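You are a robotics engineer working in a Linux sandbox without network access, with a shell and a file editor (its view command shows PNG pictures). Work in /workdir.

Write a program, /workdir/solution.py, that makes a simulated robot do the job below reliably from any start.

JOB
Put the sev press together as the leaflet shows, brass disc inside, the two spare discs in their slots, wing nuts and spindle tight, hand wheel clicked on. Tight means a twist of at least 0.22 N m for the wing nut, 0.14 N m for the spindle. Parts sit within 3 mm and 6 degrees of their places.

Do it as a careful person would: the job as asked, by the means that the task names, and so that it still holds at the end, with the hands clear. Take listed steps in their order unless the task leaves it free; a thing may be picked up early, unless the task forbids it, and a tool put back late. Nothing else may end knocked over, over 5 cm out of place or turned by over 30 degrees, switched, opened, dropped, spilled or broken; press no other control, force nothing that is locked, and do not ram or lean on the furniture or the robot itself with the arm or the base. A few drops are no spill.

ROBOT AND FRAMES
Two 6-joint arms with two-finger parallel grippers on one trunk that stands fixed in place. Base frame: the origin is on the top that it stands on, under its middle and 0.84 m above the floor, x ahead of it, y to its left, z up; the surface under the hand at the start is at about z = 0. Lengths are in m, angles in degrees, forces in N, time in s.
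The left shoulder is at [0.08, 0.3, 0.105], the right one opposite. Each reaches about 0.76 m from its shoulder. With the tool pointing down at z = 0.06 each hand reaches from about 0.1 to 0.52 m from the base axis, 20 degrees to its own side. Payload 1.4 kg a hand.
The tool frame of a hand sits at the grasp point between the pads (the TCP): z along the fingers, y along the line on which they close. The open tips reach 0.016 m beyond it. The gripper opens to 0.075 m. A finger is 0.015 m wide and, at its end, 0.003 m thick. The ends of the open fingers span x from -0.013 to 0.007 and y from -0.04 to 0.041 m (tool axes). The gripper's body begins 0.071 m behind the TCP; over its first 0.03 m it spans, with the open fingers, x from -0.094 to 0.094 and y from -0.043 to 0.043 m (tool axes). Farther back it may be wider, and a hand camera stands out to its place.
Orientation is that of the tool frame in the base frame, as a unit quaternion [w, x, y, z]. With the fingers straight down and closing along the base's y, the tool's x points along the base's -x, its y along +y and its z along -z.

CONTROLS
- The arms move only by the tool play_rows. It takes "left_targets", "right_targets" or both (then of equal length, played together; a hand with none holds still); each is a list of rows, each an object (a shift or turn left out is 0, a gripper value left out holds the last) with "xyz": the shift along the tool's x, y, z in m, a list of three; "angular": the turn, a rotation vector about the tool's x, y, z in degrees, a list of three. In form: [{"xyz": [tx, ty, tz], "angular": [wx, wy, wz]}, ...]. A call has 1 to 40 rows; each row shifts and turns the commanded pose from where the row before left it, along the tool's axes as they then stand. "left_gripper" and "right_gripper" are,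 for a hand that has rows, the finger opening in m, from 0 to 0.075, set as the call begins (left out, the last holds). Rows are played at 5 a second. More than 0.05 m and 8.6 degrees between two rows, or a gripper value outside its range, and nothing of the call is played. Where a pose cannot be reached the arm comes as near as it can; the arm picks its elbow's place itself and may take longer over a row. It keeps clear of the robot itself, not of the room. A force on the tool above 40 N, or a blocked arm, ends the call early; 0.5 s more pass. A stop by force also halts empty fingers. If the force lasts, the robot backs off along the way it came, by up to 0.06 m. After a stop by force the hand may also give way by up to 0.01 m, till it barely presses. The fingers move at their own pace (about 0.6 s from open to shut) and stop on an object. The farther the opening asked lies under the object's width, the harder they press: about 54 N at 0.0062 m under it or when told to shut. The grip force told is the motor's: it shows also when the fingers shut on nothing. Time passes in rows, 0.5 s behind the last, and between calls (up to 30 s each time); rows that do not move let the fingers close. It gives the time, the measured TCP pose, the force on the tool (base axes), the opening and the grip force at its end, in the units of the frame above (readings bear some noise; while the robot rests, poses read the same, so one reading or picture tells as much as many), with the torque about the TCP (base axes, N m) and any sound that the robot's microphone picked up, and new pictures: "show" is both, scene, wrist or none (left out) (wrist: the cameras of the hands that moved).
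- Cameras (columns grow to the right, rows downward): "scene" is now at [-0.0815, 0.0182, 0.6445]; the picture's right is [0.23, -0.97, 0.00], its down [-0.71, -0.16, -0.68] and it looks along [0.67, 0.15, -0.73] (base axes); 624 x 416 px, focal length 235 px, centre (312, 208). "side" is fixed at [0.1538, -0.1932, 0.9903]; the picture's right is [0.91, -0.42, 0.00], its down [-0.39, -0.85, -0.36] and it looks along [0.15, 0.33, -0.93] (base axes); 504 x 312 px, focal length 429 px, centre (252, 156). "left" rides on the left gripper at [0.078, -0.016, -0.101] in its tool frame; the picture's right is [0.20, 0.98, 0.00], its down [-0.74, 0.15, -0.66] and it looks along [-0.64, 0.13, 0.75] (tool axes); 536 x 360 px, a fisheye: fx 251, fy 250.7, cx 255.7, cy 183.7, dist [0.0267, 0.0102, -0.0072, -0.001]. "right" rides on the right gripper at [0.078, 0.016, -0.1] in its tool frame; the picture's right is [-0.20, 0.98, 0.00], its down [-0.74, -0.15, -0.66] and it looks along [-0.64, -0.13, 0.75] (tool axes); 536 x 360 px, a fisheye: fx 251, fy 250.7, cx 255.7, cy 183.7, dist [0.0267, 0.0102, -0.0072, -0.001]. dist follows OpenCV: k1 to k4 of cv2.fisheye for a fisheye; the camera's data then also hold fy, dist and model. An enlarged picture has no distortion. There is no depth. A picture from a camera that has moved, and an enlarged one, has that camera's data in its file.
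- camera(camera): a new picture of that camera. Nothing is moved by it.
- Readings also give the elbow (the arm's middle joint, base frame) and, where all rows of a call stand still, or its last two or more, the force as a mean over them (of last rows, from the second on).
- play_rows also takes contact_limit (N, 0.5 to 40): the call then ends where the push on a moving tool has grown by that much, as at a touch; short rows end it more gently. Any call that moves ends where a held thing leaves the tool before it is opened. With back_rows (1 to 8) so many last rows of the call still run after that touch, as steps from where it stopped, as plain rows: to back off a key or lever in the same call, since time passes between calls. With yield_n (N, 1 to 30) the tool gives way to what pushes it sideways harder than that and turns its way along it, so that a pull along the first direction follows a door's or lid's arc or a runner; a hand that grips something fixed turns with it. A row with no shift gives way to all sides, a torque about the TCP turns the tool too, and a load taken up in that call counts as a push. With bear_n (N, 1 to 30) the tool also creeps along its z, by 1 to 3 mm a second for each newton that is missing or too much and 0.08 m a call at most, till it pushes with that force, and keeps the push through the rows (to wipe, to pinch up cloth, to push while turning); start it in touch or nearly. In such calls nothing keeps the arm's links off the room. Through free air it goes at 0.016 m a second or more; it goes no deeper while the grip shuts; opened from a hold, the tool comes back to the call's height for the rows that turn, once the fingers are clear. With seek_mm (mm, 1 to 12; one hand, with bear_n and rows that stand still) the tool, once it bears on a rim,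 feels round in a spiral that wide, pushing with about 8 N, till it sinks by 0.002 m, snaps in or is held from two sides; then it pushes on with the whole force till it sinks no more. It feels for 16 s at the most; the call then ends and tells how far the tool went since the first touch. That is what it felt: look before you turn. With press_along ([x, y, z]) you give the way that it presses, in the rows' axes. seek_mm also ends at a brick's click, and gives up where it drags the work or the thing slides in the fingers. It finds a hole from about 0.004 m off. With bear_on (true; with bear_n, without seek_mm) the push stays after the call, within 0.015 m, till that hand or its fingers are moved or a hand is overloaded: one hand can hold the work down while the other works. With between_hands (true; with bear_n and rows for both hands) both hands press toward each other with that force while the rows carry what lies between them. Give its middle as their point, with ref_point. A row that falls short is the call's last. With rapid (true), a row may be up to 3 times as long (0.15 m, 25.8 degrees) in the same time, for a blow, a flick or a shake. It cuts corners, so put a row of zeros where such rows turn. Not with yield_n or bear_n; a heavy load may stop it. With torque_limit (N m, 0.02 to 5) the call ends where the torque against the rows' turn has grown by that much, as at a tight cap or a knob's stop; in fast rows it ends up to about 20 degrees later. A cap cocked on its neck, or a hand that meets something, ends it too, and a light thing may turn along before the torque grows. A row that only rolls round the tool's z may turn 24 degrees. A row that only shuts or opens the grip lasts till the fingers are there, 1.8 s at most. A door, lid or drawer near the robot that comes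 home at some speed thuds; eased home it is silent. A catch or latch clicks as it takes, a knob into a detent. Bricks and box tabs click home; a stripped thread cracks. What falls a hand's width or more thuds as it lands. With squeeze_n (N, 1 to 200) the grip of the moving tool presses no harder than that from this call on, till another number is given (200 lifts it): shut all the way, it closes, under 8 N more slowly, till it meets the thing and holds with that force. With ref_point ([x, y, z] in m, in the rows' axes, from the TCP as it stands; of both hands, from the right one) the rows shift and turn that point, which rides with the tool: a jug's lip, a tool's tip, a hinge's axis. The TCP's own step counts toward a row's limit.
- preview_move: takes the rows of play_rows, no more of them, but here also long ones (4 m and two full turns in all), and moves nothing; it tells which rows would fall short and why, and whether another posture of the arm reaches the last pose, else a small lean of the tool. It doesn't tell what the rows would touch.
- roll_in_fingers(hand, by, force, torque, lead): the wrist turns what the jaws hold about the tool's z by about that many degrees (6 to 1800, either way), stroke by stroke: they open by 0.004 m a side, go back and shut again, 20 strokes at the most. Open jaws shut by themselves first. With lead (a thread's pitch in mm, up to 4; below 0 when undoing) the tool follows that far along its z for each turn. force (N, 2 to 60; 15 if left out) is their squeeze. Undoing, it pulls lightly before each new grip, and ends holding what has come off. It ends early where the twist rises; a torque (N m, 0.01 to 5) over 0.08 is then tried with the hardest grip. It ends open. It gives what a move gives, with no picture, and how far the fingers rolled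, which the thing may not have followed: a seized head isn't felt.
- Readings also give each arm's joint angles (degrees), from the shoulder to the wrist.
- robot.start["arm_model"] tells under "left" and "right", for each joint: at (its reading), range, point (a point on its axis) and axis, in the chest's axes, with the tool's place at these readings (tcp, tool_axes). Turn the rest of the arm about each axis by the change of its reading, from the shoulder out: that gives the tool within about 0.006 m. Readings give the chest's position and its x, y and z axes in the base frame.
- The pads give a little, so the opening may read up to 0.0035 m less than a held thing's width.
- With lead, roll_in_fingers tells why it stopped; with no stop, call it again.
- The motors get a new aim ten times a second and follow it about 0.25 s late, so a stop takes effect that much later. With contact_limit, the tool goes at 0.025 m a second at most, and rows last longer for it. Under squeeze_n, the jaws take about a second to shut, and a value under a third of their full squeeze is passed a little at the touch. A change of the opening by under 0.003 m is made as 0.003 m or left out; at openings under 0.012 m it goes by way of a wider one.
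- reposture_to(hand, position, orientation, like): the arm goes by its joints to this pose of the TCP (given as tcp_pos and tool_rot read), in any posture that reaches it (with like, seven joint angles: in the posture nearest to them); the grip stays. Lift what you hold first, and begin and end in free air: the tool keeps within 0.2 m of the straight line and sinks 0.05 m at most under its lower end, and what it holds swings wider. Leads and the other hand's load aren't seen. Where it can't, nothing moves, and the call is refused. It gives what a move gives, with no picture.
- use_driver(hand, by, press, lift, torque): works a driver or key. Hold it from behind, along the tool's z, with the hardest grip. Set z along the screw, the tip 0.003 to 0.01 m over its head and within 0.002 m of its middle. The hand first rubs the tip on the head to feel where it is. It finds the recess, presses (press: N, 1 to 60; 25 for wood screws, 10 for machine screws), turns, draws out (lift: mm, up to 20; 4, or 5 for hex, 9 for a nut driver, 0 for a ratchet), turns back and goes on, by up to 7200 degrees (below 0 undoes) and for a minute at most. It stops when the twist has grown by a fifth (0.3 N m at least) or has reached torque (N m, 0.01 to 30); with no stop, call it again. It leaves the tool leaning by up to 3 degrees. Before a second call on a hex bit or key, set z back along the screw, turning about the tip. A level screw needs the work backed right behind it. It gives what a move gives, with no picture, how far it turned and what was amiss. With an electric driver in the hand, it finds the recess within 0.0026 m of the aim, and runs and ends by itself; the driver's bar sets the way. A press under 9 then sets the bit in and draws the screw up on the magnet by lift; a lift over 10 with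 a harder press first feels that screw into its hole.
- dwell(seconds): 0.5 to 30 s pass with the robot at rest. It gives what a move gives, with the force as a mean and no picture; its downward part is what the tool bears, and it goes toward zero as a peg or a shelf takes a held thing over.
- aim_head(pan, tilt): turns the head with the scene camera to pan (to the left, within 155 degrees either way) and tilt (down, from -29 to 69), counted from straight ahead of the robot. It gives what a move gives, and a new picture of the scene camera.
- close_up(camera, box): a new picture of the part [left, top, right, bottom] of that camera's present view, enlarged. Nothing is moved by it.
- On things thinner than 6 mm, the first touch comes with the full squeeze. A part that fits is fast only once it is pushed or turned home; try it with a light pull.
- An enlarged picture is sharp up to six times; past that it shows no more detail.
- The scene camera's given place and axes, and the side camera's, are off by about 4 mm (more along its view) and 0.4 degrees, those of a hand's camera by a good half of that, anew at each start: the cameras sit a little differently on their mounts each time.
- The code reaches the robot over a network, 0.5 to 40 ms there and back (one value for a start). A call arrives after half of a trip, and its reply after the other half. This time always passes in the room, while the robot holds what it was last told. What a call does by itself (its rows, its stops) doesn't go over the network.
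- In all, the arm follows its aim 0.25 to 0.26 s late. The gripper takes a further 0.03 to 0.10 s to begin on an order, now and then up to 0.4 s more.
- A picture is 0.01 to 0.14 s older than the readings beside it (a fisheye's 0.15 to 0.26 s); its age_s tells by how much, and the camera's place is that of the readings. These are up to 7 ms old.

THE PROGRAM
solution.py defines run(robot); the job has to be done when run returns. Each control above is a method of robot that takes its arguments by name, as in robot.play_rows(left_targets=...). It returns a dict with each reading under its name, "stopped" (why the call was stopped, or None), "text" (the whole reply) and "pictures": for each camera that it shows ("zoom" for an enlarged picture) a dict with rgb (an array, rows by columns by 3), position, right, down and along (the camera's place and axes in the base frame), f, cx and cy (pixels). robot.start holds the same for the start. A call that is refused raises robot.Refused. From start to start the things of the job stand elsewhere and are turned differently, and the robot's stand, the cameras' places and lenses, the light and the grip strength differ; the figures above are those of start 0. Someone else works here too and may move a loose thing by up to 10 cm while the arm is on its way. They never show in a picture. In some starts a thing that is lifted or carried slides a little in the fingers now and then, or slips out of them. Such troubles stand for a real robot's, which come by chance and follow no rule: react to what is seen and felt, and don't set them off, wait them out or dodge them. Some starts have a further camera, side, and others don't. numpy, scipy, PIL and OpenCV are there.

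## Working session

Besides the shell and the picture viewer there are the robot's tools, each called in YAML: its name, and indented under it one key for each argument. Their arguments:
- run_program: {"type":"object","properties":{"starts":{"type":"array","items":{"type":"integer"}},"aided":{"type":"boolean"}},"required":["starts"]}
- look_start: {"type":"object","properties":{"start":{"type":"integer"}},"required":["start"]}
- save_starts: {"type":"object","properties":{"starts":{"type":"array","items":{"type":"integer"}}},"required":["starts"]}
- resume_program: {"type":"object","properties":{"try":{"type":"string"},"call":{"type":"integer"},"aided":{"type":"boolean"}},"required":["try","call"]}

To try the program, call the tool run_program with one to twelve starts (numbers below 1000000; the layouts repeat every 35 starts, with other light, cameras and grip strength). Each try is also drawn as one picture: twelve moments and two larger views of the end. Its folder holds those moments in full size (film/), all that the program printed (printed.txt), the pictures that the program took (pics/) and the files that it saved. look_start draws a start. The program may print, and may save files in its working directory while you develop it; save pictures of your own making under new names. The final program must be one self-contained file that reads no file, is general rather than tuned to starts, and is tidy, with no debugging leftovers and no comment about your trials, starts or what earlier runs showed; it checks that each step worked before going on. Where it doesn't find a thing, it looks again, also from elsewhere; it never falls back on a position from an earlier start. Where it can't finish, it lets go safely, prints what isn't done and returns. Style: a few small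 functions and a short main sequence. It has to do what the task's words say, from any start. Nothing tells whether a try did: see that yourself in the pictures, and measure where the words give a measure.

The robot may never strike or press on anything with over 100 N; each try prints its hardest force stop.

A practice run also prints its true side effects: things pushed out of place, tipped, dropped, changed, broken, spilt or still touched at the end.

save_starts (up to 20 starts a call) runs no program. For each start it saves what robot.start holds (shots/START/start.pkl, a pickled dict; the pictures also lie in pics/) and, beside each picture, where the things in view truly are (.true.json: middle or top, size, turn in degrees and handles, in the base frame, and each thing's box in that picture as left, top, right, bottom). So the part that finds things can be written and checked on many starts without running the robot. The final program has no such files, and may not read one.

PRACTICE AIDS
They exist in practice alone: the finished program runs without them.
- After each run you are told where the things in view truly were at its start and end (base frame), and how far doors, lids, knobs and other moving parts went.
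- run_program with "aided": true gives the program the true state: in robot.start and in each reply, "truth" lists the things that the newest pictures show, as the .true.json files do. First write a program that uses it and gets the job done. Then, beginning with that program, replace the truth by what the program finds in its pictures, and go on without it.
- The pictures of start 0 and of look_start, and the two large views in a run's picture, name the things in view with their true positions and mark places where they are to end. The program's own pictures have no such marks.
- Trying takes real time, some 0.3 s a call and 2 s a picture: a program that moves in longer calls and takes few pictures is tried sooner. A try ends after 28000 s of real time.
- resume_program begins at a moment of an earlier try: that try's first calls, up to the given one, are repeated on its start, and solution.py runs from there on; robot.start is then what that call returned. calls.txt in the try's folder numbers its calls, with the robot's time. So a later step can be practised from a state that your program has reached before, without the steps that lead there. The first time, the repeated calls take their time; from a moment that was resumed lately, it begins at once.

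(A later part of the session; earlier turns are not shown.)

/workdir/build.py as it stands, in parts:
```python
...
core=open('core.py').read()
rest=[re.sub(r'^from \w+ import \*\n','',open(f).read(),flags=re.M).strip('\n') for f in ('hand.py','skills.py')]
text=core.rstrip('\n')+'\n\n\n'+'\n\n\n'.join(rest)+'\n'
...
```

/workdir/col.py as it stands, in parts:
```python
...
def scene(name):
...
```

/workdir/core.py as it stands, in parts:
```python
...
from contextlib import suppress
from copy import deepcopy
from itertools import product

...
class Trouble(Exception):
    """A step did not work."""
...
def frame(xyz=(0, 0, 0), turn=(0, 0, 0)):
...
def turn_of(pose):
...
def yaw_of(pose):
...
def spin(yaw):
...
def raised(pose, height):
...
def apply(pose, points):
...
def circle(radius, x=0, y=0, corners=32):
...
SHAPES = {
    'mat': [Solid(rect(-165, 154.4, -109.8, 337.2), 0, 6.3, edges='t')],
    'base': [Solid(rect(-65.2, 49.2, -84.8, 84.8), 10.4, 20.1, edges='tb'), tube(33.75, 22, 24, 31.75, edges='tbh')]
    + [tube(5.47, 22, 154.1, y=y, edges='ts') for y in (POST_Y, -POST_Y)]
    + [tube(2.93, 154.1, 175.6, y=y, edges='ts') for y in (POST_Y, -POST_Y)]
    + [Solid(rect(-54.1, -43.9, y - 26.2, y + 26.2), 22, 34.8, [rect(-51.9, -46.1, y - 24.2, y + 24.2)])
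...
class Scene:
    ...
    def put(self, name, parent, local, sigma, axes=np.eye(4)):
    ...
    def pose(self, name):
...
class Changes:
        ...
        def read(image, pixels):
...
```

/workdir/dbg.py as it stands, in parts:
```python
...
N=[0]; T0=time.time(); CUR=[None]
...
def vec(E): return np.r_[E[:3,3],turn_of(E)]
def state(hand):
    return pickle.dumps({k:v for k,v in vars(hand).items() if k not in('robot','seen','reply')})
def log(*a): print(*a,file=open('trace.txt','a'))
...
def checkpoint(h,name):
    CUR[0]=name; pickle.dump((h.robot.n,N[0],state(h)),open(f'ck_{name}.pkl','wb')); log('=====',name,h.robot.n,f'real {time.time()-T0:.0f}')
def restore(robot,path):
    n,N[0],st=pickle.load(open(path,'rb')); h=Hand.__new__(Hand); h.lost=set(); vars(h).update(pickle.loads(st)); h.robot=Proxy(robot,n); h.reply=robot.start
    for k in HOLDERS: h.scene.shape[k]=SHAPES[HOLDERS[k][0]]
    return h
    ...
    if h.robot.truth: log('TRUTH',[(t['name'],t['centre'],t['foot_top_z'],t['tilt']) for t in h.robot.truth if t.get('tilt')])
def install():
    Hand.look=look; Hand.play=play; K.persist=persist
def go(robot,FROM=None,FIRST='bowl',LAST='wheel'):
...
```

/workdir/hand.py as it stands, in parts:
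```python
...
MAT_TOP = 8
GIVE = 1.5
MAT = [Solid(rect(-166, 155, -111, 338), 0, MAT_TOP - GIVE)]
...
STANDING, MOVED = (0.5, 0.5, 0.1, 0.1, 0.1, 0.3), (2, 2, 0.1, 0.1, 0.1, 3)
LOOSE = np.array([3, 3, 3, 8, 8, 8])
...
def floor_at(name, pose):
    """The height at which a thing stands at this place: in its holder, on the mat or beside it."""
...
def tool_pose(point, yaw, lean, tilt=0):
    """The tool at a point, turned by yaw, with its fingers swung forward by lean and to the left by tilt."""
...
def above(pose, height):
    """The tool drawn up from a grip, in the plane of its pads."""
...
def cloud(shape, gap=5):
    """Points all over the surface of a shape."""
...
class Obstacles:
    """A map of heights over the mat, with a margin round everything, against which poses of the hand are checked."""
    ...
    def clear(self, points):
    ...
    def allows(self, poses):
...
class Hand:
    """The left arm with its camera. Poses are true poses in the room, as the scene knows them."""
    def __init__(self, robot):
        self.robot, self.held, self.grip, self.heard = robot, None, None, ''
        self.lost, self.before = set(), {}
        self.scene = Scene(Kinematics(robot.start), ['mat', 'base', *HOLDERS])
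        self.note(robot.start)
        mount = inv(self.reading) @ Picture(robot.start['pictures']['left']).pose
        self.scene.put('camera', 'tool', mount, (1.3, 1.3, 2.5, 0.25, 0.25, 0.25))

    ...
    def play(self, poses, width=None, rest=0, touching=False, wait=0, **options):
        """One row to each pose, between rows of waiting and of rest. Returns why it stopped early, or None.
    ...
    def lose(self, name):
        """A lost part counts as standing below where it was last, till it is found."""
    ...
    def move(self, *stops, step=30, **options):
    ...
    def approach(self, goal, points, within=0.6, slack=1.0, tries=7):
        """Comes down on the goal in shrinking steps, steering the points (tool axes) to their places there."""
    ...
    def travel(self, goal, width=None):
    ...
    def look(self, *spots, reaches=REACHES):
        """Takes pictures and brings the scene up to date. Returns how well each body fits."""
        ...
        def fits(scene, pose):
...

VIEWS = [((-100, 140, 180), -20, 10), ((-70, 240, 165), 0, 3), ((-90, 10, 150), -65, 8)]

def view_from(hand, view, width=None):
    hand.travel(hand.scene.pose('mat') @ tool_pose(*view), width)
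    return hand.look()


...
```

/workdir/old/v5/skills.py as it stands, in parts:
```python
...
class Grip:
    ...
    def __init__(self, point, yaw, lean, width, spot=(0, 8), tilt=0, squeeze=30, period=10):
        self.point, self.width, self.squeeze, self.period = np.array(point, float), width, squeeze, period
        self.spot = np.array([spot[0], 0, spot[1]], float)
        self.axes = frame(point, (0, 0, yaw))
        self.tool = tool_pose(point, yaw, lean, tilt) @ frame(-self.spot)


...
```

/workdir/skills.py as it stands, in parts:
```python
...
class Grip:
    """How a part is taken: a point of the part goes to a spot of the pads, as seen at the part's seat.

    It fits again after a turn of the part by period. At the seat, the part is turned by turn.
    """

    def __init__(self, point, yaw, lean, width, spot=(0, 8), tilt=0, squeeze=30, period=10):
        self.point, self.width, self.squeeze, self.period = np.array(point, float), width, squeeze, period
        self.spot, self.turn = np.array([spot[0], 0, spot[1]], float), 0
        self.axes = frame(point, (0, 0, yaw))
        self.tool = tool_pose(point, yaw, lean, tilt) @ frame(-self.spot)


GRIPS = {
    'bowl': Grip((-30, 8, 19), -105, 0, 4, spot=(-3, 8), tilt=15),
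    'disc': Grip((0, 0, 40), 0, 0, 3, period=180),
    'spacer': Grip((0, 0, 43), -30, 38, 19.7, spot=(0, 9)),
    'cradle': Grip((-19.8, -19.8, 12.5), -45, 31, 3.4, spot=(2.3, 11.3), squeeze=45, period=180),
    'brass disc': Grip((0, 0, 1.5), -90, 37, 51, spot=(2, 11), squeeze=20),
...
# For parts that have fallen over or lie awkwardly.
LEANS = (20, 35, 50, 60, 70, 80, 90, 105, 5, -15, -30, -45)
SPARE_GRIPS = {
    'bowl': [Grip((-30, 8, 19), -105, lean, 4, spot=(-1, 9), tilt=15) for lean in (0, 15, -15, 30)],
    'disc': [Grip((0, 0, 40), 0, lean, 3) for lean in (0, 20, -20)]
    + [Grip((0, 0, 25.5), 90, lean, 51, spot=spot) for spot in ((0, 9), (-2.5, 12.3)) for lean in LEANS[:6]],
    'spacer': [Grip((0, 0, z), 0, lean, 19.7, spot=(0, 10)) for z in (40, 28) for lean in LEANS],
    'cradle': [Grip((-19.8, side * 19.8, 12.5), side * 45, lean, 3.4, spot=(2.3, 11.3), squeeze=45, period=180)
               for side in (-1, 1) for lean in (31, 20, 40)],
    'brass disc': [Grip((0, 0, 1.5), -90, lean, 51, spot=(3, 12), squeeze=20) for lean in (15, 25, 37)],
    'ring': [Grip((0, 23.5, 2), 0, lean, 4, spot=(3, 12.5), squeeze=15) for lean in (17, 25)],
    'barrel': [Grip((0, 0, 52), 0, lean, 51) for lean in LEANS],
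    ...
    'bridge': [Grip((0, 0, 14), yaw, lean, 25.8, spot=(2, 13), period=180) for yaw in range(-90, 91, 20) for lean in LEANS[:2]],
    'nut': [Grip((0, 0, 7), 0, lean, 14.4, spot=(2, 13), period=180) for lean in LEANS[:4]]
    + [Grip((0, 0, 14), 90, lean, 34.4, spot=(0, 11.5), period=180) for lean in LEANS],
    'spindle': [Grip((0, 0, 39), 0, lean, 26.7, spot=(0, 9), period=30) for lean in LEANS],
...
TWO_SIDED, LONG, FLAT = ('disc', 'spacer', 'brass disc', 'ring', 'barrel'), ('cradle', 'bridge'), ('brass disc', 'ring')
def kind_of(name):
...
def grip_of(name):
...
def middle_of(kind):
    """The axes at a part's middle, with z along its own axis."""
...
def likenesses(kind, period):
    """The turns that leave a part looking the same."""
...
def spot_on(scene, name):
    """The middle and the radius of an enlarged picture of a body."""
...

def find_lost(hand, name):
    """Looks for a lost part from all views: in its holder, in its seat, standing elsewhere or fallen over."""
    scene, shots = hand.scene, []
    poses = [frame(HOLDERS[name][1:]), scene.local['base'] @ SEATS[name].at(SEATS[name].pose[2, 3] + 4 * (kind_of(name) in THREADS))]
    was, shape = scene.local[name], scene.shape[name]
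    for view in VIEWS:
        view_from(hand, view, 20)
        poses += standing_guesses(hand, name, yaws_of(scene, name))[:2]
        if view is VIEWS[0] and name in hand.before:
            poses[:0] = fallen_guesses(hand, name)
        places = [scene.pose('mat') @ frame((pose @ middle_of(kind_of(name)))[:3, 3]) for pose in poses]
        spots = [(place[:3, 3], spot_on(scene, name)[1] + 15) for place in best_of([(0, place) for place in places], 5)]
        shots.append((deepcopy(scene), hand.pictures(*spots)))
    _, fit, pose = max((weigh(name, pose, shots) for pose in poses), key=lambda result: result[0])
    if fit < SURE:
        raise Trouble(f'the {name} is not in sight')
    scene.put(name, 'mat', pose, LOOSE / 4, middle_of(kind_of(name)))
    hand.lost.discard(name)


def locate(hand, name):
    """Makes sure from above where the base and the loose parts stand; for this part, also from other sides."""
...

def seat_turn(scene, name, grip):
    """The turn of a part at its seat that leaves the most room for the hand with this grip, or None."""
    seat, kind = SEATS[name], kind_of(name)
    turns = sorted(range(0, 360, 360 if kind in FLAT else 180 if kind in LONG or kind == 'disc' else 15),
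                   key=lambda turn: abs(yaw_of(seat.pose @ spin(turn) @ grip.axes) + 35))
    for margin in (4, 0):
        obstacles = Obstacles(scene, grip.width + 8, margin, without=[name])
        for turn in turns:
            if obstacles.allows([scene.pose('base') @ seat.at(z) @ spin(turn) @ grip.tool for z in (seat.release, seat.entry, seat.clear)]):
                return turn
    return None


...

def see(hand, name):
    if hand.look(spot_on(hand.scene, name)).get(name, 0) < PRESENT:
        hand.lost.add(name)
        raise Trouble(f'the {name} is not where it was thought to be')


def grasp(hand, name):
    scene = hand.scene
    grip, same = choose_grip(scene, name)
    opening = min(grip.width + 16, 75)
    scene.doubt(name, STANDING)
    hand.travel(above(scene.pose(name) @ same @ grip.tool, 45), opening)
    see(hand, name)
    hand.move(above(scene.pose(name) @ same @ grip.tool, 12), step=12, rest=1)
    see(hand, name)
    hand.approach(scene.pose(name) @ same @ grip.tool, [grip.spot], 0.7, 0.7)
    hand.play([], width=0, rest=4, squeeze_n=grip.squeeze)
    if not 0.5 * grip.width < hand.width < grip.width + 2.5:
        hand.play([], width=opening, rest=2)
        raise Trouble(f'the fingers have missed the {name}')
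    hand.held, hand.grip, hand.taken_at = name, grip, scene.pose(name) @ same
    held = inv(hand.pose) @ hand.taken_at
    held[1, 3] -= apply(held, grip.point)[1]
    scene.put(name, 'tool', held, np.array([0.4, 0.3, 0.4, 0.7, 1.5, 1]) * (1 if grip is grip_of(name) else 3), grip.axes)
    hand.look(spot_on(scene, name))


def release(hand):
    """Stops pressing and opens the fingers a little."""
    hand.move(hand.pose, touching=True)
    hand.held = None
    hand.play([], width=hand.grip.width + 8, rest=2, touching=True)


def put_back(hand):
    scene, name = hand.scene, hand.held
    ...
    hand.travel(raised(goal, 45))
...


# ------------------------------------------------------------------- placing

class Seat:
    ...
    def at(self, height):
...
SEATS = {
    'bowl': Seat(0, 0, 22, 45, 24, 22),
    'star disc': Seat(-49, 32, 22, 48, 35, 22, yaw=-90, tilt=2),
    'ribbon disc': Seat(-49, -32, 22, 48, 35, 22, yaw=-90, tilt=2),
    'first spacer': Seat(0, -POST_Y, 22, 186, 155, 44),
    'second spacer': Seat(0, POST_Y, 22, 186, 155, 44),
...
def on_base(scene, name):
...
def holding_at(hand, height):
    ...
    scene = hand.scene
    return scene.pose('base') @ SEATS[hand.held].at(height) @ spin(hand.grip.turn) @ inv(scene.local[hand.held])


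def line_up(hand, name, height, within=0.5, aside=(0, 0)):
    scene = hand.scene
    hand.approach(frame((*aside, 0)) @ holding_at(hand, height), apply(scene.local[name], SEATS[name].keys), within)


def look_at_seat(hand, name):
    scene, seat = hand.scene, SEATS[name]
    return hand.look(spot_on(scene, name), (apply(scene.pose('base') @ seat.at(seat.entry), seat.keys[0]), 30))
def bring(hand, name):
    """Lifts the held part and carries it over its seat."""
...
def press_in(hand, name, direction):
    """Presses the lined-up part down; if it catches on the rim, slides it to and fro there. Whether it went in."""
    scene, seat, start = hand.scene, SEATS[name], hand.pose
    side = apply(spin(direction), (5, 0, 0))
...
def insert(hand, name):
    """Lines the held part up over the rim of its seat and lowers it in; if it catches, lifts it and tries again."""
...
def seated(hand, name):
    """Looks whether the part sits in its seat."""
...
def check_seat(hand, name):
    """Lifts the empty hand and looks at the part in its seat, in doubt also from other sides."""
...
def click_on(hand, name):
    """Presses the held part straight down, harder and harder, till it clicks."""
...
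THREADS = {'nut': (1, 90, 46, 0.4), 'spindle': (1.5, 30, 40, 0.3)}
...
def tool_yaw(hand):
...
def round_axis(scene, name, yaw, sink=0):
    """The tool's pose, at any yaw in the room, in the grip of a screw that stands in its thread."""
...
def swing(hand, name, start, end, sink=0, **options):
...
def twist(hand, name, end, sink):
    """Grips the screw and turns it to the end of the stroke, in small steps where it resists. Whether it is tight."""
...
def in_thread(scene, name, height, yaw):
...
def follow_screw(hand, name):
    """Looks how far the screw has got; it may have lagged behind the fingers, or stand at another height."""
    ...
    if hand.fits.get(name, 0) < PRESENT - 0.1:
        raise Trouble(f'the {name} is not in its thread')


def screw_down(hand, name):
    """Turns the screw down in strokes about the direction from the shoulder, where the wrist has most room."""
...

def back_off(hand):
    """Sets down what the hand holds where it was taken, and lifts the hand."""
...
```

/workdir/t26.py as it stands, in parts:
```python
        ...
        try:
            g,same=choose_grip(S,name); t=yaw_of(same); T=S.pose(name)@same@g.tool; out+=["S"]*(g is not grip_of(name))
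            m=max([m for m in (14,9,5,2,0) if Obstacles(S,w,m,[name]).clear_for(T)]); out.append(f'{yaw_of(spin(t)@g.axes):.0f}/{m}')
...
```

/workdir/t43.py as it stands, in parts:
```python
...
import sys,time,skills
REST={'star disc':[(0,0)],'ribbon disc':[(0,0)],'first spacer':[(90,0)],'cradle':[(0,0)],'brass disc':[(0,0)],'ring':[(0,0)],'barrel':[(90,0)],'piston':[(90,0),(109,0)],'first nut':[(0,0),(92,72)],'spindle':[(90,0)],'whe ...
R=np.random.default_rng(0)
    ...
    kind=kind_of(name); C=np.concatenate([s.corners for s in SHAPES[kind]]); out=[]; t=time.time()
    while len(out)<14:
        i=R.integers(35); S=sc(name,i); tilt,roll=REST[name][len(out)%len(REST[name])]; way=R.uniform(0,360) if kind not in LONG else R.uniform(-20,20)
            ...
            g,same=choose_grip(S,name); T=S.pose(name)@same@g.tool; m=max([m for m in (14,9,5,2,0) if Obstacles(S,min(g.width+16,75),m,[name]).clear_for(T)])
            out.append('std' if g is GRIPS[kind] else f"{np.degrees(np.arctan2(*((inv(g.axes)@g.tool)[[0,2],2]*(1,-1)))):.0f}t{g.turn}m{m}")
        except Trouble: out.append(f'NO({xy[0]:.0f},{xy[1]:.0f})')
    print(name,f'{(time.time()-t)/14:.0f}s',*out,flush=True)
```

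```bash
cd /workdir && cp skills.py old/skills_mid.py && python - <<'E'
s=open('skills.py').read()
def rep(a,b,n=1):
    global s
    assert s.count(a)>=1,a
    assert n==0 or s.count(a)==n,(a,s.count(a))
    s=s.replace(a,b)
rep("""    It fits again after a turn of the part by period. At the seat, the part is turned by turn.
""","""    It fits again after a turn of the part by period.
""")
rep("self.spot, self.turn = np.array([spot[0], 0, spot[1]], float), 0","self.spot = np.array([spot[0], 0, spot[1]], float)")
a=s.index("def seat_turn("); b=s.index("def see(")
s=s[:a]+'''def seat_for(scene, name, grip):
    """The part's seat, turned and with its release raised so that the hand has room with this grip, or None."""
    seat, kind = copy(SEATS[name]), kind_of(name)
    turns = range(0, 360, 360 if kind in FLAT else 180 if kind in LONG or kind == 'disc' else 15)
    poses = sorted((seat.pose @ spin(turn) for turn in turns), key=lambda pose: abs(yaw_of(pose @ grip.axes) + 35))
    maps = [Obstacles(scene, grip.width + 15, margin, without=[name]) for margin in (4, 0)]
    for seat.release, obstacles, seat.pose in product([seat.release, *np.arange(seat.release + 20, seat.entry - 25, 20)], maps, poses):
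        if obstacles.allows([scene.pose('base') @ seat.at(z) @ grip.tool for z in (seat.release, seat.entry, seat.clear)]):
            return seat
    return None


def choose_grip(scene, name):
    """The grip with the most room for the hand, the usual one if possible, with the part's turn for it and its seat."""
    kind, part = kind_of(name), scene.pose(name)
    for grips in ([GRIPS[kind]], SPARE_GRIPS[kind]):
        for margin, grip in product((14, 9, 5, 2, 0), grips):
            obstacles = Obstacles(scene, min(grip.width + 16, 75), margin, without=[name])
            for same in sorted(likenesses(kind, grip.period), key=lambda same: norm(turn_of(part @ same @ grip.axes))):
                tool = part @ same @ grip.tool
                if abs(tool[2, 1]) < 0.8 and obstacles.allows([above(tool, height) for height in (0, 20, 45)]):
                    seat = SEATS[name] if grip is GRIPS[kind] else seat_for(scene, name, grip)
                    if seat:
                        return grip, same, seat
                    break
    raise Trouble(f'no room to take the {name}')


'''+s[b:]
rep("    grip, same = choose_grip(scene, name)\n","    grip, same, hand.seat = choose_grip(scene, name)\n")
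rep("SEATS[hand.held].at(height) @ spin(hand.grip.turn) @ inv","hand.seat.at(height) @ inv")
rep("apply(scene.local[name], SEATS[name].keys)","apply(scene.local[name], hand.seat.keys)")
for f in ('look_at_seat','bring','insert','dip'):
    i=s.index(f'def {f}('); j=s.index('scene, seat = hand.scene, SEATS[name]',i)
    s=s[:j]+'scene, seat = hand.scene, hand.seat'+s[j+len('scene, seat = hand.scene, SEATS[name]'):]
rep("scene, seat, start = hand.scene, SEATS[name], hand.pose","scene, seat, start = hand.scene, hand.seat, hand.pose")
open('skills.py','w').write(s)
c=open('core.py').read().replace('from copy import deepcopy','from copy import copy, deepcopy'); open('core.py','w').write(c)
h=open('hand.py').read().replace("self.robot, self.held, self.grip, self.heard = robot, None, None, ''","self.robot, self.held, self.grip, self.seat, self.heard = robot, None, None, None, ''"); open('hand.py','w').write(h)
t=open('t43.py').read().replace("g,same=choose","g,same,seat=choose").replace("t{g.turn}m{m}","r{seat.release:.0f}m{m}").replace("'cradle':[(0,0)],","").replace("while len(out)<14:","for _ in range(400):\n        if len(out)==14: break"); open('t43.py','w').write(t)
E
cat t26.py; (OMP_NUM_THREADS=1 timeout 550 python t43.py 'first spacer' 'brass disc' ring barrel > tmp/a.txt 2>&1 &  OMP_NUM_THREADS=1 timeout 550 python t43.py piston 'first nut' spindle wheel > tmp/b.txt 2>&1; wait); cat tmp/a.txt tmp/b.txt
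```

```text
from plan import *
import time
WALL=[445,560,536,454,462,446,551,515,438,441,559,481,568,553,557,577,551,499,488,443,550,494,563,558,549,494,463,444,557,544,564,572,561,442,554]
def sc(name,i):
    S=scene_for(name,LAYS[i]); S.wall=min(WALL[i],LAYS[i][1,3]+385); S.put('camera','tool',np.eye(4),(1,)*6); return S
if __name__=='__main__':
  import sys
  for name in sys.argv[1:] or SEATS:
    out=[]
    for i in (0,2,3,8,9,10,11,12,13,15,18,19,29,33):
        S=sc(name,i); g=grip_of(name); w=min(g.width+16,75)
        try:
            g,same=choose_grip(S,name); t=yaw_of(same); T=S.pose(name)@same@g.tool; out+=["S"]*(g is not grip_of(name))
            m=max([m for m in (14,9,5,2,0) if Obstacles(S,w,m,[name]).clear_for(T)]); out.append(f'{yaw_of(spin(t)@g.axes):.0f}/{m}')
        except Trouble: out.append('NO')
    print(name,*out,flush=True)
first spacer 4s 70r44m14 90r104m5 90r84m9 90r104m9 80r64m2 NO(-61,315) NO(-46,212) 80r64m0 90r104m9 NO(-11,232) NO(-44,111) NO(-5,175) 80r84m14 NO(-67,257)
brass disc 2s NO(-59,123) NO(-55,120) NO(-16,145) NO(-24,112) NO(-21,128) NO(-18,137) NO(-17,135) NO(-43,129) NO(-24,122) NO(-58,117) NO(-73,167) NO(-71,111) NO(21,354) NO(-24,135)
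ring 1s NO(-32,128) NO(-7,111) NO(-22,119) NO(-49,120) NO(-13,140) NO(-38,117) NO(-17,136) NO(-15,128) NO(-27,114) NO(-48,135) NO(-16,119) NO(-57,128) NO(-31,186) NO(-30,143)
barrel 2s 70r84m14 80r84m14 90r84m9 90r84m14 50r84m14 -45r84m0 90r84m14 50r84m14 60r84m14 -30r84m5 50r84m14 90r84m5 90r84m5 50r84m2
piston 2s 60r119m14 80r119m14 90r119m5 90r119m2 50r119m14 NO(-58,102) 90r119m5 NO(-81,102) NO(-88,115) NO(-95,144) 50r119m14 NO(-113,101) 80r119m14 70r119m14
first nut 1s std NO(-99,2) 35r169m5 NO(-108,2) NO(-145,69) NO(-90,-35) 35r169m9 NO(-161,-48) std NO(-155,-46) std NO(-98,-36) 35r169m2 NO(-111,-11)
spindle 1s -45r154m14 -45r154m14 70r154m9 -45r154m14 -45r154m14 NO(-5,142) 70r154m9 NO(-1,140) 80r154m14 NO(-48,131) NO(-89,73) NO(-12,137) NO(-73,153) 50r154m14
wheel 1s 70r193m5 std std -30r193m14 std std -30r193m0 std 50r193m14 70r193m14 std std 60r193m14 std
```

```bash
cd /workdir && for d in runs/032_start*; do echo $d; grep -h -- '->\| X ' $d/printed.txt | cut -c1-170; done
```

```text
runs/032_start0
bowl from [-76 140 109] -> ([-76.0, 140.0, 20.0], 0, -161.0)
ribbon disc from [40 175 19] -> ([42.0, 177.0, 34.0], 90, -180.0)
second spacer from [-25 230 92] -> ([7.0, 207.0, 18.0], 90, -145.0) ([-35.0, 246.0, 33.0], 0, -90.0)
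brass disc from [-44 156 169] -> ([-74.0, 137.0, 14.0], 180, 110.0)
barrel from [-71 80 110] -> ([-127.0, 3.0, 32.0], 90, 76.0)
bridge from [32 3 179] -> ([33.0, 5.0, 34.0], 0, -90.0)
second nut from [-22 -65 178] -> ([-126.0, -25.0, 17.0], 0, -8.0) ([-24.0, -63.0, 32.0], 0, -8.0)
wheel X the wheel is not where it was thought to be
runs/032_start1
star disc from [-68 35 104] -> ([-138.0, 78.0, 23.0], 148, -81.0)
first spacer from [-38 243 48] -> ([-45.0, 302.0, 34.0], 0, -91.0) ([-65.0, 222.0, 19.0], 90, -37.0)
cradle from [111 233 36] -> ([100.0, 235.0, 27.0], 0, -90.0)
ring from [-24 -2 119] -> ([58.0, 7.0, 40.0], 91, 2.0)
piston from [-64 39 151] -> ([-120.0, 41.0, 38.0], 68, -109.0)
first nut from [-126 -27 45] -> ([-138.0, -25.0, 19.0], 0, -1.0) ([-138.0, -73.0, 19.0], 0, -1.0)
spindle from [-42 84 146] -> ([-51.0, 83.0, 54.0], 0, -91.0)
runs/032_start2
bowl from [-118 297 31] -> ([-137.0, 297.0, 21.0], 0, -87.0)
ribbon disc from [-36 106 126] -> ([-71.0, 94.0, 20.0], 155, 56.0)
second spacer from [-30 278 65] -> ([-49.0, 278.0, 33.0], 0, -88.0) ([-52.0, 246.0, 33.0], 0, -84.0)
brass disc from [-14 1 129] -> ([-20.0, 1.0, 25.0], 0, 91.0)
barrel from [-124 194 27] -> ([-142.0, 194.0, 43.0], 0, -84.0)
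bridge X it has slipped from the fingers
second nut from [-126 -74 105] -> ([-142.0, -23.0, 19.0], 0, 6.0) ([-141.0, -71.0, 20.0], 0, 6.0)
wheel X it has slipped from the fingers
runs/032_start3
star disc from [41 134 26] -> ([37.0, 140.0, 34.0], 90, -178.0)
first spacer from [-37 -52 194] -> ([-39.0, 306.0, 34.0], 0, -89.0) ([-17.0, -15.0, 34.0], 95, 151.0)
cradle from [110 233 37] -> ([105.0, 239.0, 27.0], 0, -87.0)
ring from [-45 138 126] -> ([-47.0, 136.0, 10.0], 0, -175.0)
piston X the piston is not where it was thought to be
first nut from [-127 -25 70] -> ([-135.0, -18.0, 17.0], 0, 1.0) ([-134.0, -68.0, 17.0], 0, 1.0)
spindle from [-36 186 36] -> ([-41.0, 191.0, 40.0], 0, -89.0)
runs/032_start4
bowl from [-61 -6 90] -> ([-82.0, -10.0, 38.0], 44, 139.0)
ribbon disc from [-81 11 102] -> ([-124.0, 5.0, 25.0], 21, -109.0)
second spacer from [-38 300 38] -> ([-78.0, 288.0, 18.0], 90, -89.0) ([-45.0, 243.0, 33.0], 0, -84.0)
brass disc from [35 303 52] -> ([26.0, 303.0, 19.0], 0, -84.0)
barrel from [-124 198 45] -> ([-137.0, 197.0, 43.0], 0, -84.0)
bridge from [57 5 139] -> ([49.0, 4.0, 28.0], 24, -84.0)
second nut from [-21 -63 177] -> ([-137.0, -30.0, 20.0], 16, -18.0) ([-74.0, -139.0, 10.0], 0, -51.0)
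wheel from [-104 34 80] -> ([-113.0, 38.0, 23.0], 19, -95.0)
runs/032_start5
star disc from [22 142 56] -> ([1.0, 141.0, 34.0], 90, 8.0)
first spacer from [-32 -19 185] -> ([-42.0, 297.0, 33.0], 0, -83.0) ([-128.0, -42.0, 18.0], 90, -69.0)
cradle from [111 234 26] -> ([103.0, 229.0, 27.0], 0, -82.0)
ring from [35 236 41] -> ([28.0, 234.0, 19.0], 0, -86.0)
piston from [-126 119 21] -> ([-137.0, 117.0, 35.0], 0, -83.0)
first nut X the fingers have missed the first nut
spindle from [-36 37 180] -> ([-46.0, 34.0, 54.0], 0, -86.0)
```

```bash
cd /workdir && python - <<'E'
s=open('skills.py').read()
def rep(a,b,n=1):
    global s
    assert s.count(a)>=1,a
    assert n==0 or s.count(a)==n,(a,s.count(a))
    s=s.replace(a,b)
def swap(first,nxt,text):
    global s
    a=s.index(first); b=s.index(nxt,a); s=s[:a]+text+s[b:]
rep("LEANS = (20, 35, 50, 60, 70, 80, 90, 105, 5, -15, -30, -45)","LEANS = (20, 35, 50, 60, 70, 80, 90, 105, 5, -15, -30, -45, -70, -90)")
rep("""    'disc': [Grip((0, 0, 40), 0, lean, 3) for lean in (0, 20, -20)]
    + [Grip((0, 0, 25.5), 90, lean, 51, spot=spot) for spot in ((0, 9), (-2.5, 12.3)) for lean in LEANS[:6]],
""","""    'disc': [Grip((0, 0, 40), 0, lean, 3) for lean in (0, 20, -20)]
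    + [Grip((0, 0, 25.5), 90, lean, 51, spot=(0, 10)) for lean in LEANS[:4]],
""")
rep("""[Grip((0, 0, 1.5), -90, lean, 51, spot=(3, 12), squeeze=20) for lean in (15, 25, 37)],""",
"""[Grip((0, 0, 1.5), -90, lean, 51, spot=(5.3, 13), squeeze=20) for lean in (25, 37, 15, 0)],""")
rep("""[Grip((0, 23.5, 2), 0, lean, 4, spot=(3, 12.5), squeeze=15) for lean in (17, 25)],""",
"""[Grip((0, 23.5, 2), 0, lean, 4, spot=(4, 12.5), squeeze=15) for lean in (17, 25, 0)],""")
rep("""[Grip((0, 0, 7), 0, lean, 14.4, spot=(2, 13), period=180) for lean in LEANS[:4]]
    + [Grip((0, 0, 14), 90, lean, 34.4, spot=(0, 11.5), period=180) for lean in LEANS],""",
"""[Grip((0, 0, 7), 0, lean, 14.4, spot=(2, 13), period=180) for lean in LEANS]
    + [Grip((0, 0, 14), 90, lean, 34.4, spot=(0, 11.5), period=180) for lean in LEANS],""")
swap("def choose_grip(","def see(",'''def free_grips(scene, name, grips):
    """Those of the grips that the hand can take, the roomiest first, each with the turn of the part at which it fits."""
    part, grips = scene.pose(name), list(grips)
    for margin in (14, 9, 5, 2, 0):
        maps = {width: Obstacles(scene, min(width + 16, 75), margin, without=[name]) for width in {grip.width for grip in grips}}
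        for grip in grips[:]:
            for same in sorted(likenesses(kind_of(name), grip.period), key=lambda same: norm(turn_of(part @ same @ grip.axes))):
                tool = part @ same @ grip.tool
                if abs(tool[2, 1]) < 0.8 and maps[grip.width].allows([above(tool, height) for height in (0, 20, 45)]):
                    grips.remove(grip)
                    yield grip, same
                    break


def choose_grip(scene, name):
    """A grip that serves both where the part is and at its seat, the usual one if possible: (grip, turn, seat) or None."""
    for grip, same in free_grips(scene, name, [grip_of(name)]):
        return grip, same, SEATS[name]
    for grip, same in free_grips(scene, name, SPARE_GRIPS[kind_of(name)]):
        if seat := seat_for(scene, name, grip):
            return grip, same, seat
    return None


''')
rep("""def grasp(hand, name):
    scene = hand.scene
    grip, same, hand.seat = choose_grip(scene, name)
    opening = min(grip.width + 16, 75)
""","""def grasp(hand, name, grip, same, seat=None):
    scene, opening, hand.seat = hand.scene, min(grip.width + 16, 75), seat
""")
swap("def put_back(","# ------------------------------------------------------------------- placing",'''def set_down(hand, place):
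    scene, name = hand.scene, hand.held
    hand.travel(raised(place @ inv(scene.local[name]), 45))
    hand.look(spot_on(scene, name))
    for height in (28, 14, 1):
        hand.approach(raised(place @ inv(scene.local[name]), height), [scene.local[name][:3, 3]])
    hand.move(raised(hand.pose, -3), touching=True)
    release(hand)
    scene.put(name, 'mat', inv(scene.pose('mat')) @ place, MOVED)
    hand.move(raised(hand.pose, 30), step=10)


def free_places(scene, name):
    """Poses of a part, lying as it does but turned about the upright, on free ground of the mat."""
    ground, chance = Obstacles(scene, 0, 20, without=[name]), np.random.default_rng(0)
    surface, middle = cloud(scene.shape[name]), (scene.pose(name) @ middle_of(kind_of(name)))[:3, 3]
    for _ in range(600):
        spot = apply(scene.pose('mat'), (chance.uniform(-140, 0), chance.uniform(-80, 280), 0))
        pose = frame(spot, (0, 0, chance.uniform(0, 360))) @ frame(-middle) @ scene.pose(name)
        pose = raised(pose, MAT_TOP - apply(pose, surface)[:, 2].min())
        if ground.clear(apply(pose, surface)):
            yield pose


def lay_aside(hand, name):
    """Moves a part that lies awkwardly to a place from which it can be taken to its seat."""
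    trial = deepcopy(hand.scene)
    grips = list(free_grips(trial, name, SPARE_GRIPS[kind_of(name)]))[:4]
    for place in islice(free_places(hand.scene, name), 60 * bool(grips)):
        trial.put(name, 'mat', inv(trial.pose('mat')) @ place, STANDING)
        for grip, same in grips:
            room = Obstacles(trial, min(grip.width + 16, 75), 5, without=[name])
            if room.allows([above(place @ same @ grip.tool, height) for height in (0, 45)]):
                if not choose_grip(trial, name):
                    break
                grasp(hand, name, grip, same)
                hand.move(raised(hand.pose, 45), step=12)
                return set_down(hand, place @ same)
    raise Trouble(f'no room to take the {name}')


def take(hand, name):
    if not choose_grip(hand.scene, name):
        lay_aside(hand, name)
        locate(hand, name)
    choice = choose_grip(hand.scene, name)
    if not choice:
        raise Trouble(f'no room to take the {name}')
    grasp(hand, name, *choice)


''')
rep("            put_back(hand)","            set_down(hand, hand.taken_at)")
open('skills.py','w').write(s)
c=open('core.py').read().replace('from itertools import product','from itertools import islice, product'); open('core.py','w').write(c)
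t=open('t43.py').read().replace("g,same,seat=choose_grip(S,name);","r=choose_grip(S,name)\n            if not r: raise Trouble\n            g,same,seat=r;").replace("except Trouble: out.append(f'NO({xy[0]:.0f},{xy[1]:.0f})')","""except Trouble:
            class Hh: scene=S; pose=np.eye(4); move=lambda *a,**k:0
            skills.grasp=lambda *a:0; skills.set_down=lambda h,p:p
            try: t1=time.time(); p=lay_aside(Hh,name); out.append(f'aside{time.time()-t1:.0f}s')
            except Trouble: out.append(f'NO({xy[0]:.0f},{xy[1]:.0f})')""").replace("[(0,0),(92,72)]","[(0,0)]"); open('t43.py','w').write(t)
E
python -V; (OMP_NUM_THREADS=1 timeout 550 python t43.py 'first spacer' 'brass disc' ring  > tmp/a.txt 2>&1 &  OMP_NUM_THREADS=1 timeout 550 python t43.py piston 'first nut' spindle  > tmp/b.txt 2>&1; wait); cat tmp/a.txt tmp/b.txt
```

```text
Python 3.13.15
first spacer 4s 70r44m14 90r104m5 90r84m9 -70r124m9 80r64m2 NO(-61,315) NO(-46,212) 80r64m0 90r104m9 NO(-11,232) -70r64m5 NO(-5,175) 80r84m14 -70r64m5
brass disc 2s 25r94m2 25r94m0 25r94m9 37r94m9 aside2s 37r94m5 NO(-17,135) 25r94m2 37r94m5 25r94m2 aside2s 25r94m5 NO(21,354) 25r94m9
ring 6s NO(-32,128) NO(-7,111) NO(-22,119) NO(-49,120) NO(-13,140) NO(-38,117) NO(-17,136) NO(-15,128) NO(-27,114) NO(-48,135) 0r92m14 NO(-57,128) NO(-31,186) NO(-30,143)
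piston 2s 60r119m14 80r119m14 90r119m5 90r119m2 50r119m14 NO(-58,102) 90r119m5 NO(-81,102) aside3s aside3s 50r119m14 NO(-113,101) 80r119m14 70r119m14
first nut 0s std std 35r169m5 std NO(-145,69) std 35r169m9 std std 20r169m0 std 20r169m5 NO(-84,19) std
spindle 1s NO(7,106) -45r154m14 -45r154m14 -45r154m14 70r154m9 -45r154m14 -45r154m14 NO(-5,142) 70r154m9 aside1s 80r154m14 NO(-48,131) NO(-89,73) NO(-12,137)
```

```bash
cd /workdir && python - <<'E'
s=open('skills.py').read()
def rep(a,b,n=1):
    global s
    assert s.count(a)>=1,a
    assert n==0 or s.count(a)==n,(a,s.count(a))
    s=s.replace(a,b)
def swap(first,nxt,text):
    global s
    a=s.index(first); b=s.index(nxt,a); s=s[:a]+text+s[b:]
rep("-45, -70, -90)","-45, -60, -75, -90, 120, -110, 135, -130)")
rep("""    scene.put(name, 'mat', pose, LOOSE / 4, middle_of(kind_of(name)))
    hand.lost.discard(name)
""","""    scene.put(name, 'mat', settled(name, pose), LOOSE / 4, middle_of(kind_of(name)))
    hand.lost.discard(name)
""")
rep("""def find_lost(""",'''def settled(name, pose):
    """A measured pose, put right where it is close to resting upright or on the ground."""
    kind = kind_of(name)
    for same in likenesses(kind, 360):
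        if (pose @ same)[2, 2] > 0.995 and abs((pose @ same)[2, 3] - floor_at(name, pose)) < 3:
            return frame((*(pose @ same)[:2, 3], floor_at(name, pose)), (0, 0, yaw_of(pose @ same)))
    gap = apply(pose, cloud(SHAPES[kind]))[:, 2].min() - floor_at(name, pose)
    return raised(pose, -gap) if gap < 2 else pose


def find_lost(''')
swap("def screw_down(","def back_off(",'''def set_on(hand, name, latest):
    """Sets the open fingers round the screw, as far back in the stroke as its shape allows."""
    scene, grip = hand.scene, grip_of(name)
    follow_screw(hand, name)
    yaw = latest - (latest - yaw_of(scene.pose(name) @ grip.axes)) % THREADS[kind_of(name)][1]
    if abs(yaw - tool_yaw(hand)) > 5:
        swing(hand, name, tool_yaw(hand), yaw)
    hand.approach(round_axis(scene, name, tool_yaw(hand)), [grip.spot], 1.5, 1.5, 3)


def screw_down(hand, name):
    """Turns the screw down in strokes about the direction from the shoulder, where the wrist has most room."""
    scene, seat = hand.scene, SEATS[name]
    pitch, _, opening, _ = THREADS[kind_of(name)]
    x, y, _ = scene.pose(name)[:3, 3] - scene.kinematics.points[0]
    middle, gripped, hand.held = np.degrees(np.arctan2(y, x)), hand.held, None
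    in_thread(scene, name, on_base(scene, name)[2, 3], yaw_of(scene.pose(name)))
    if not gripped:
        hand.travel(raised(round_axis(scene, name, middle + 44), 30), opening)
        follow_screw(hand, name)
        hand.move(round_axis(scene, name, middle + 44), step=10, rest=1)
        set_on(hand, name, middle + 57)
    for _ in range(60):
        start, height = tool_yaw(hand), on_base(scene, name)[2, 3]
        tight = twist(hand, name, middle - 47, 2.5 if height > seat.release - 1 else 0.5)
        turn = tool_yaw(hand) - start
        in_thread(scene, name, height + pitch * turn / 360, yaw_of(scene.pose(name)) + turn)
        swing(hand, name, tool_yaw(hand), middle + 44, width=opening, wait=1, rest=1)
        set_on(hand, name, middle + 57)
        if tight and on_base(scene, name)[2, 3] < seat.pose[2, 3] + 2:
            hand.move(raised(hand.pose, 25), step=8)
            return
    raise Trouble(f'the {name} does not get tight')


# ------------------------------------------------------------------- the job

def at_seat(scene, name):
    """Whether a part stands upright where it goes, at most a thread's length too high."""
    off = inv(SEATS[name].pose) @ on_base(scene, name)
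    return scene.parent[name] == 'base' or norm(off[:2, 3]) < 4 and abs(off[2, 3]) < 12 and abs(off[2, 2]) > 0.98


def deliver(hand, name):
    """Takes a part to its seat. Only a screw in its usual grip stays in the fingers."""
    take(hand, name)
    bring(hand, name)
    with suppress(Slip):
        (dip if kind_of(name) in FLAT else insert)(hand, name)
        if name == 'wheel':
            click_on(hand, name)
        if kind_of(name) not in THREADS or hand.grip is not grip_of(name):
            release(hand)
    if not hand.held:
        hand.move(above(hand.pose, 25), step=8, rest=1)


def mount(hand, name):
    locate(hand, name)
    if name == 'wheel' or not at_seat(hand.scene, name):
        deliver(hand, name)
    if kind_of(name) in THREADS:
        screw_down(hand, name)
    else:
        check_seat(hand, name)


''')
open('skills.py','w').write(s)
h=open('hand.py').read().replace("GIVE = 1.5","GIVE = 2.5"); open('hand.py','w').write(h)
E
grep -n "def check_seat" -A12 skills.py; cat old/v5/skills.py | grep -n "def check_seat" -A14; cat plan.py | head -40; ls runs | tail -30
```

```text
436:def check_seat(hand, name):
437-    """Lifts the empty hand and looks at the part in its seat, in doubt also from other sides."""
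438-    hand.move(raised(hand.pose, 25), step=8, rest=1)
439-    for view in (None, *VIEWS):
440-        if view:
441-            view_from(hand, view)
442-        if seated(hand, name):
443-            return
444-    hand.lose(name)
445-    raise Trouble(f'the {name} does not sit right')
446-
447-
448-def click_on(hand, name):
259:def check_seat(hand, name):
260-    """Lifts the empty hand and looks at the part in its seat, in doubt also from other sides."""
261-    hand.move(raised(hand.pose, 25), step=8, rest=1)
262-    for view in (None, *VIEWS):
263-        if view:
264-            view_from(hand, view)
265-        if seated(hand, name):
266-            return
267-    hand.lose(name)
268-    raise Trouble(f'the {name} does not sit right')
269-
270-
271-def click_on(hand, name):
272-    """Presses the held part straight down, harder and harder, till it clicks."""
273-    scene, start, hand.heard = hand.scene, hand.pose, ''
# offline feasibility of grips with the run-time obstacle map
import pickle,json
from skills import *
np.set_printoptions(precision=1,suppress=True,linewidth=200)
LAYS=[]
for s in range(35):
    b=json.load(open(f'shots/{s}/pics/000_scene.true.json'))['things'][0]
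    LAYS.append(frame((b["centre"][0]*1000,b["centre"][1]*1000,0),(0,0,b["yaw"]+90))@frame((7.6,0,0)))
P=np.array([[*L[:2,3],yaw_of(L)] for L in LAYS])
EXT=[LAYS[i] for i in sorted({*P.argmin(0),*P.argmax(0),np.hypot(P[:,0]-60,P[:,1]-300).argmax()})]
WALLY=355; KEEP_OUT=FLOUR_BOWL+LEAFLET+[Solid(rect(-600,600,WALLY,700),0,900)]
KIN=Kinematics(pickle.load(open('shots/0/start.pkl','rb')))
def scene_for(name,L):
    S=Scene(KIN,['mat','base',*HOLDERS]); S.put('mat',None,L,STANDING); S.put('base','mat',np.eye(4),STANDING); S.shape.update(mat=SHAPES['mat'],base=SHAPES['base']); done=True
    for n,(k,*p) in HOLDERS.items():
        done=done and n!=name; S.put(n,'base',SEATS[n].pose if done else frame(p),STANDING); S.shape[n]=SHAPES[k]
    return S
class Room:
    def __init__(s,name,width,skip=()):
        s.name=name; s.S=scene_for(name,np.eye(4)); s.pts=cloud(gripper_shape(width)+CAMERA_BODY)
        s.obs=[(n,s.S.pose(n),sol) for n in s.S.shape if n not in(name,'mat',*skip) for sol in s.S.shape[n]]+[('wall',np.eye(4),k) for k in KEEP_OUT]
    def gap(s,T):
        X=apply(T,s.pts); best=(X[:,2].min()-8+5,'floor')
        for n,p,sol in s.obs:
            Q=apply(inv(p),X); Q=Q[norm(Q-sol.centre,axis=1)<sol.radius+30]
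            if len(Q):
                d=(Q@sol.planes[:,:3].T+sol.planes[:,3]).max(1)
                for h in sol.holes[:1]: d=np.maximum(d,-(Q@h[:,:3].T+h[:,3])[:,np.abs(h[:,2])<.5].max(1))
                best=min(best,(d.min(),n))
        return best
    def reach(s,T):
        out=(99,0)
        for L in EXT:
            q=KIN.inverse(L@T)
            if q is None: return (-99,0)
            m=np.minimum(q-KIN.range[:,0],KIN.range[:,1]-q); wall=WALLY-45-apply(inv(L),KIN.motors(q))[:,1].max()
            out=min(out,(m.min(),m.argmin()+1),(wall/2,9))
        return out
    def text(s,T,up):
        g=min(s.gap(T),s.gap(raised(T,up/2)),s.gap(raised(T,up))); r=min(s.reach(T),s.reach(raised(T,up))); return f'{g[0]:.0f}{g[1][:4]}/r{r[0]:.0f}j{r[1]}'+('*' if g[0]>4 and r[0]>3 else ''),min(g[0],r[0]*1.5)
027_start9
028_start10
028_start11
028_start13
028_start15
028_start16
028_start6
028_start7
028_start8
029_start17
029_start18
029_start19
029_start20
029_start21
029_start22
029_start23
029_start24
029_start25
029_start26
029_start27
029_start7
030_start26
030_start27
031_start27
032_start0
032_start1
032_start2
032_start3
032_start4
032_start5
```

```bash
cd /workdir && python - <<'E'
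s=open('skills.py').read()
def rep(a,b,n=1):
    global s
    assert s.count(a)>=1,a
    assert n==0 or s.count(a)==n,(a,s.count(a))
    s=s.replace(a,b)
def swap(first,nxt,text):
    global s
    a=s.index(first); b=s.index(nxt,a); s=s[:a]+text+s[b:]
rep("""    was, shape = scene.local[name], scene.shape[name]
    for view in VIEWS:
""","""    for view in views_of(scene, name):
""")
rep("""def find_lost(""",'''def views_of(scene, name):
    """Views that show all places where a part may be. The piston's seat shows only from right above."""
    return VIEWS + [scene.local['base'] @ SEATS[name].at(SEATS[name].clear) @ grip_of(name).tool] * (name == 'piston')


def find_lost(''')
swap("def release(","def set_down(",'''def release(hand, parent):
    """Stops pressing, opens the fingers a little and draws them up."""
    scene, name = hand.scene, hand.held
    hand.move(hand.pose, touching=True)
    scene.put(name, parent, inv(scene.pose(parent)) @ scene.pose(name), MOVED)
    hand.held = None
    hand.play([], width=hand.grip.width + 8, rest=2, touching=True)
    hand.move(above(hand.pose, 25), step=8, rest=1)


''')
rep("""    release(hand)
    scene.put(name, 'mat', inv(scene.pose('mat')) @ place, MOVED)
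    hand.move(raised(hand.pose, 30), step=10)
""","""    release(hand, 'mat')
    scene.put(name, 'mat', inv(scene.pose('mat')) @ place, MOVED)
""")
swap("def check_seat(","def click_on(",'''def stir(hand):
    """Moves the barrel about in its cup, so that a piston that rests on the ring's lip slips off it."""
    scene, grip = hand.scene, GRIPS['barrel']
    start, goal = hand.pose, scene.pose('base') @ SEATS['barrel'].pose @ grip.tool
    hand.travel(raised(goal, 30), 67)
    hand.look(spot_on(scene, 'barrel'))
    goal = scene.pose('base') @ SEATS['barrel'].pose @ grip.tool
    hand.approach(goal, [grip.spot])
    hand.play([], width=0, rest=4, squeeze_n=grip.squeeze)
    hand.move(*[frame((x, y, 0)) @ goal for x, y in circle(3, corners=8)[[*range(8)] * 2]], goal, step=3, touching=True, rest=1)
    hand.play([], width=67, rest=2)
    hand.move(raised(goal, 30), start, step=10, rest=1)


def check_seat(hand, name):
    """Looks at the part in its seat, in doubt also from other sides."""
    if seated(hand, name):
        return
    for view in views_of(hand.scene, name)[::-1]:
        view_from(hand, view)
        if seated(hand, name):
            return
    hand.lose(name)
    raise Trouble(f'the {name} does not sit right')


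''')
rep("""        raise Trouble(f'the {name} is not in its thread')""","""        hand.lose(name)
        raise Trouble(f'the {name} is not in its thread')""")
swap("def at_seat(","def back_off(",'''def at_seat(scene, name):
    """Whether a part stands upright where it goes, at most a thread's length too high."""
    off = inv(SEATS[name].pose) @ on_base(scene, name) @ middle_of(kind_of(name))
    off = inv(middle_of(kind_of(name))) @ off
    return norm(off[:3, 3]) < (12 if kind_of(name) in THREADS else 4) and abs(off[2, 2]) > 0.98


def deliver(hand, name):
    """Takes a part to its seat. Only a screw in its usual grip stays in the fingers."""
    take(hand, name)
    bring(hand, name)
    (dip if kind_of(name) in FLAT else insert)(hand, name)
    if name == 'wheel':
        click_on(hand, name)
    if kind_of(name) not in THREADS or hand.grip is not grip_of(name):
        release(hand, 'base')


def mount(hand, name):
    locate(hand, name)
    if not at_seat(hand.scene, name) or name == 'wheel' and 'snap' not in hand.heard:
        deliver(hand, name)
    if kind_of(name) in THREADS:
        screw_down(hand, name)
    else:
        check_seat(hand, name)


''')
open('skills.py','w').write(s)
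h=open('hand.py').read()
h=h.replace("VIEWS = [((-100, 140, 180), -20, 10), ((-70, 240, 165), 0, 3), ((-90, 10, 150), -65, 8)]","VIEWS = [tool_pose((-100, 140, 180), -20, 10), tool_pose((-70, 240, 165), 0, 3), tool_pose((-90, 10, 150), -65, 8)]").replace("@ tool_pose(*view), width)","@ view, width)")
open('hand.py','w').write(h)
E
grep -h "Slip\|RAISED" runs/02[89]*/trace.txt runs/030*/trace.txt 2>/dev/null | cut -c1-220 | head -20
```

```text
#226 t197 travel n15 tool [-23.1 -16.7 222.7 57.4 137.7 -15.3] miss [-0.7 -0.1 13.7] w0.0/2 F[-0.2 -0.4 0.1] Tz-0.02 RAISED stopped in row 15 (left hand): the held thing left the tool; the commanded pose is now the measu
#148 t124 travel n15 tool [-47.9 202.2 150.1 1.7 142.4 -1.0] miss [-48.6 260.6 -85.2] w0.0/42 F[2.1 -0.2 0.2] Tz0.01 RAISED stopped in row 4 (left hand): the held thing left the tool; the commanded pose is now the measur
#268 t243 travel n24 tool [-61.2 82.3 195.2 44.9 143.3 -5.4] miss [-61.2 79.9 68.9] w26.6/0 F[-1.0 0.8 -0.5] Tz0.01 RAISED stopped in row 17 (left hand): the held thing left the tool; the commanded pose is now the measur
#375 t323 pick n4 tool [-131.6 118.5 106.5 13.6 153.5 -3.1] miss [-0.6 -0.3 -2.4] w0.0/0 F[-0.2 -0.4 -0.4] Tz-0.04 RAISED stopped in row 4 (left hand): the held thing left the tool; the commanded pose is now the measured
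```

```bash
cd /workdir && python - <<'E'
d=open('dbg.py').read()
d=d.replace("""def state(hand):
    return pickle.dumps({k:v for k,v in vars(hand).items() if k not in('robot','seen','reply')})""","""def state(hand,skip=('before',)):
    return pickle.dumps({k:v for k,v in vars(hand).items() if k not in('robot','seen','reply',*skip)})""")
d=d.replace("CUR[0]=name; pickle.dump((h.robot.n,N[0],state(h))","CUR[0]=name.replace('rel_',''); pickle.dump((h.robot.n,N[0],state(h,())))").replace("state(h,())))","state(h,()))").replace("state(h,())),open","state(h,())),open")
d=d.replace("h.lost=set(); vars","h.lost=set(); h.before={}; vars")
d=d.replace("""def install():
    Hand.look=look;""","""_release=K.release
def release(h,parent):
    if h.held=='piston': checkpoint(h,'rel_piston')
    _release(h,parent)
def install():
    K.release=release; Hand.look=look;""")
open('dbg.py','w').write(d)
E
grep -n "def checkpoint" -A2 dbg.py; cat > solution.py <<'E'
import sys; sys.path.insert(0,'/workdir')
def run(robot):
    import dbg; dbg.go(robot)
E
python -c "import dbg"; python -m pyflakes core.py 2>/dev/null | head; df -h /workdir | tail -1; du -sh runs
```

```text
47:def checkpoint(h,name):
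48-    CUR[0]=name.replace('rel_',''); pickle.dump((h.robot.n,N[0],state(h,())),open(f'ck_{name}.pkl','wb')); log('=====',name,h.robot.n,f'real {time.time()-T0:.0f}')
49-def restore(robot,path):
/dev/vda        252G  9.9G   72G  13% /
8.1G	runs
```

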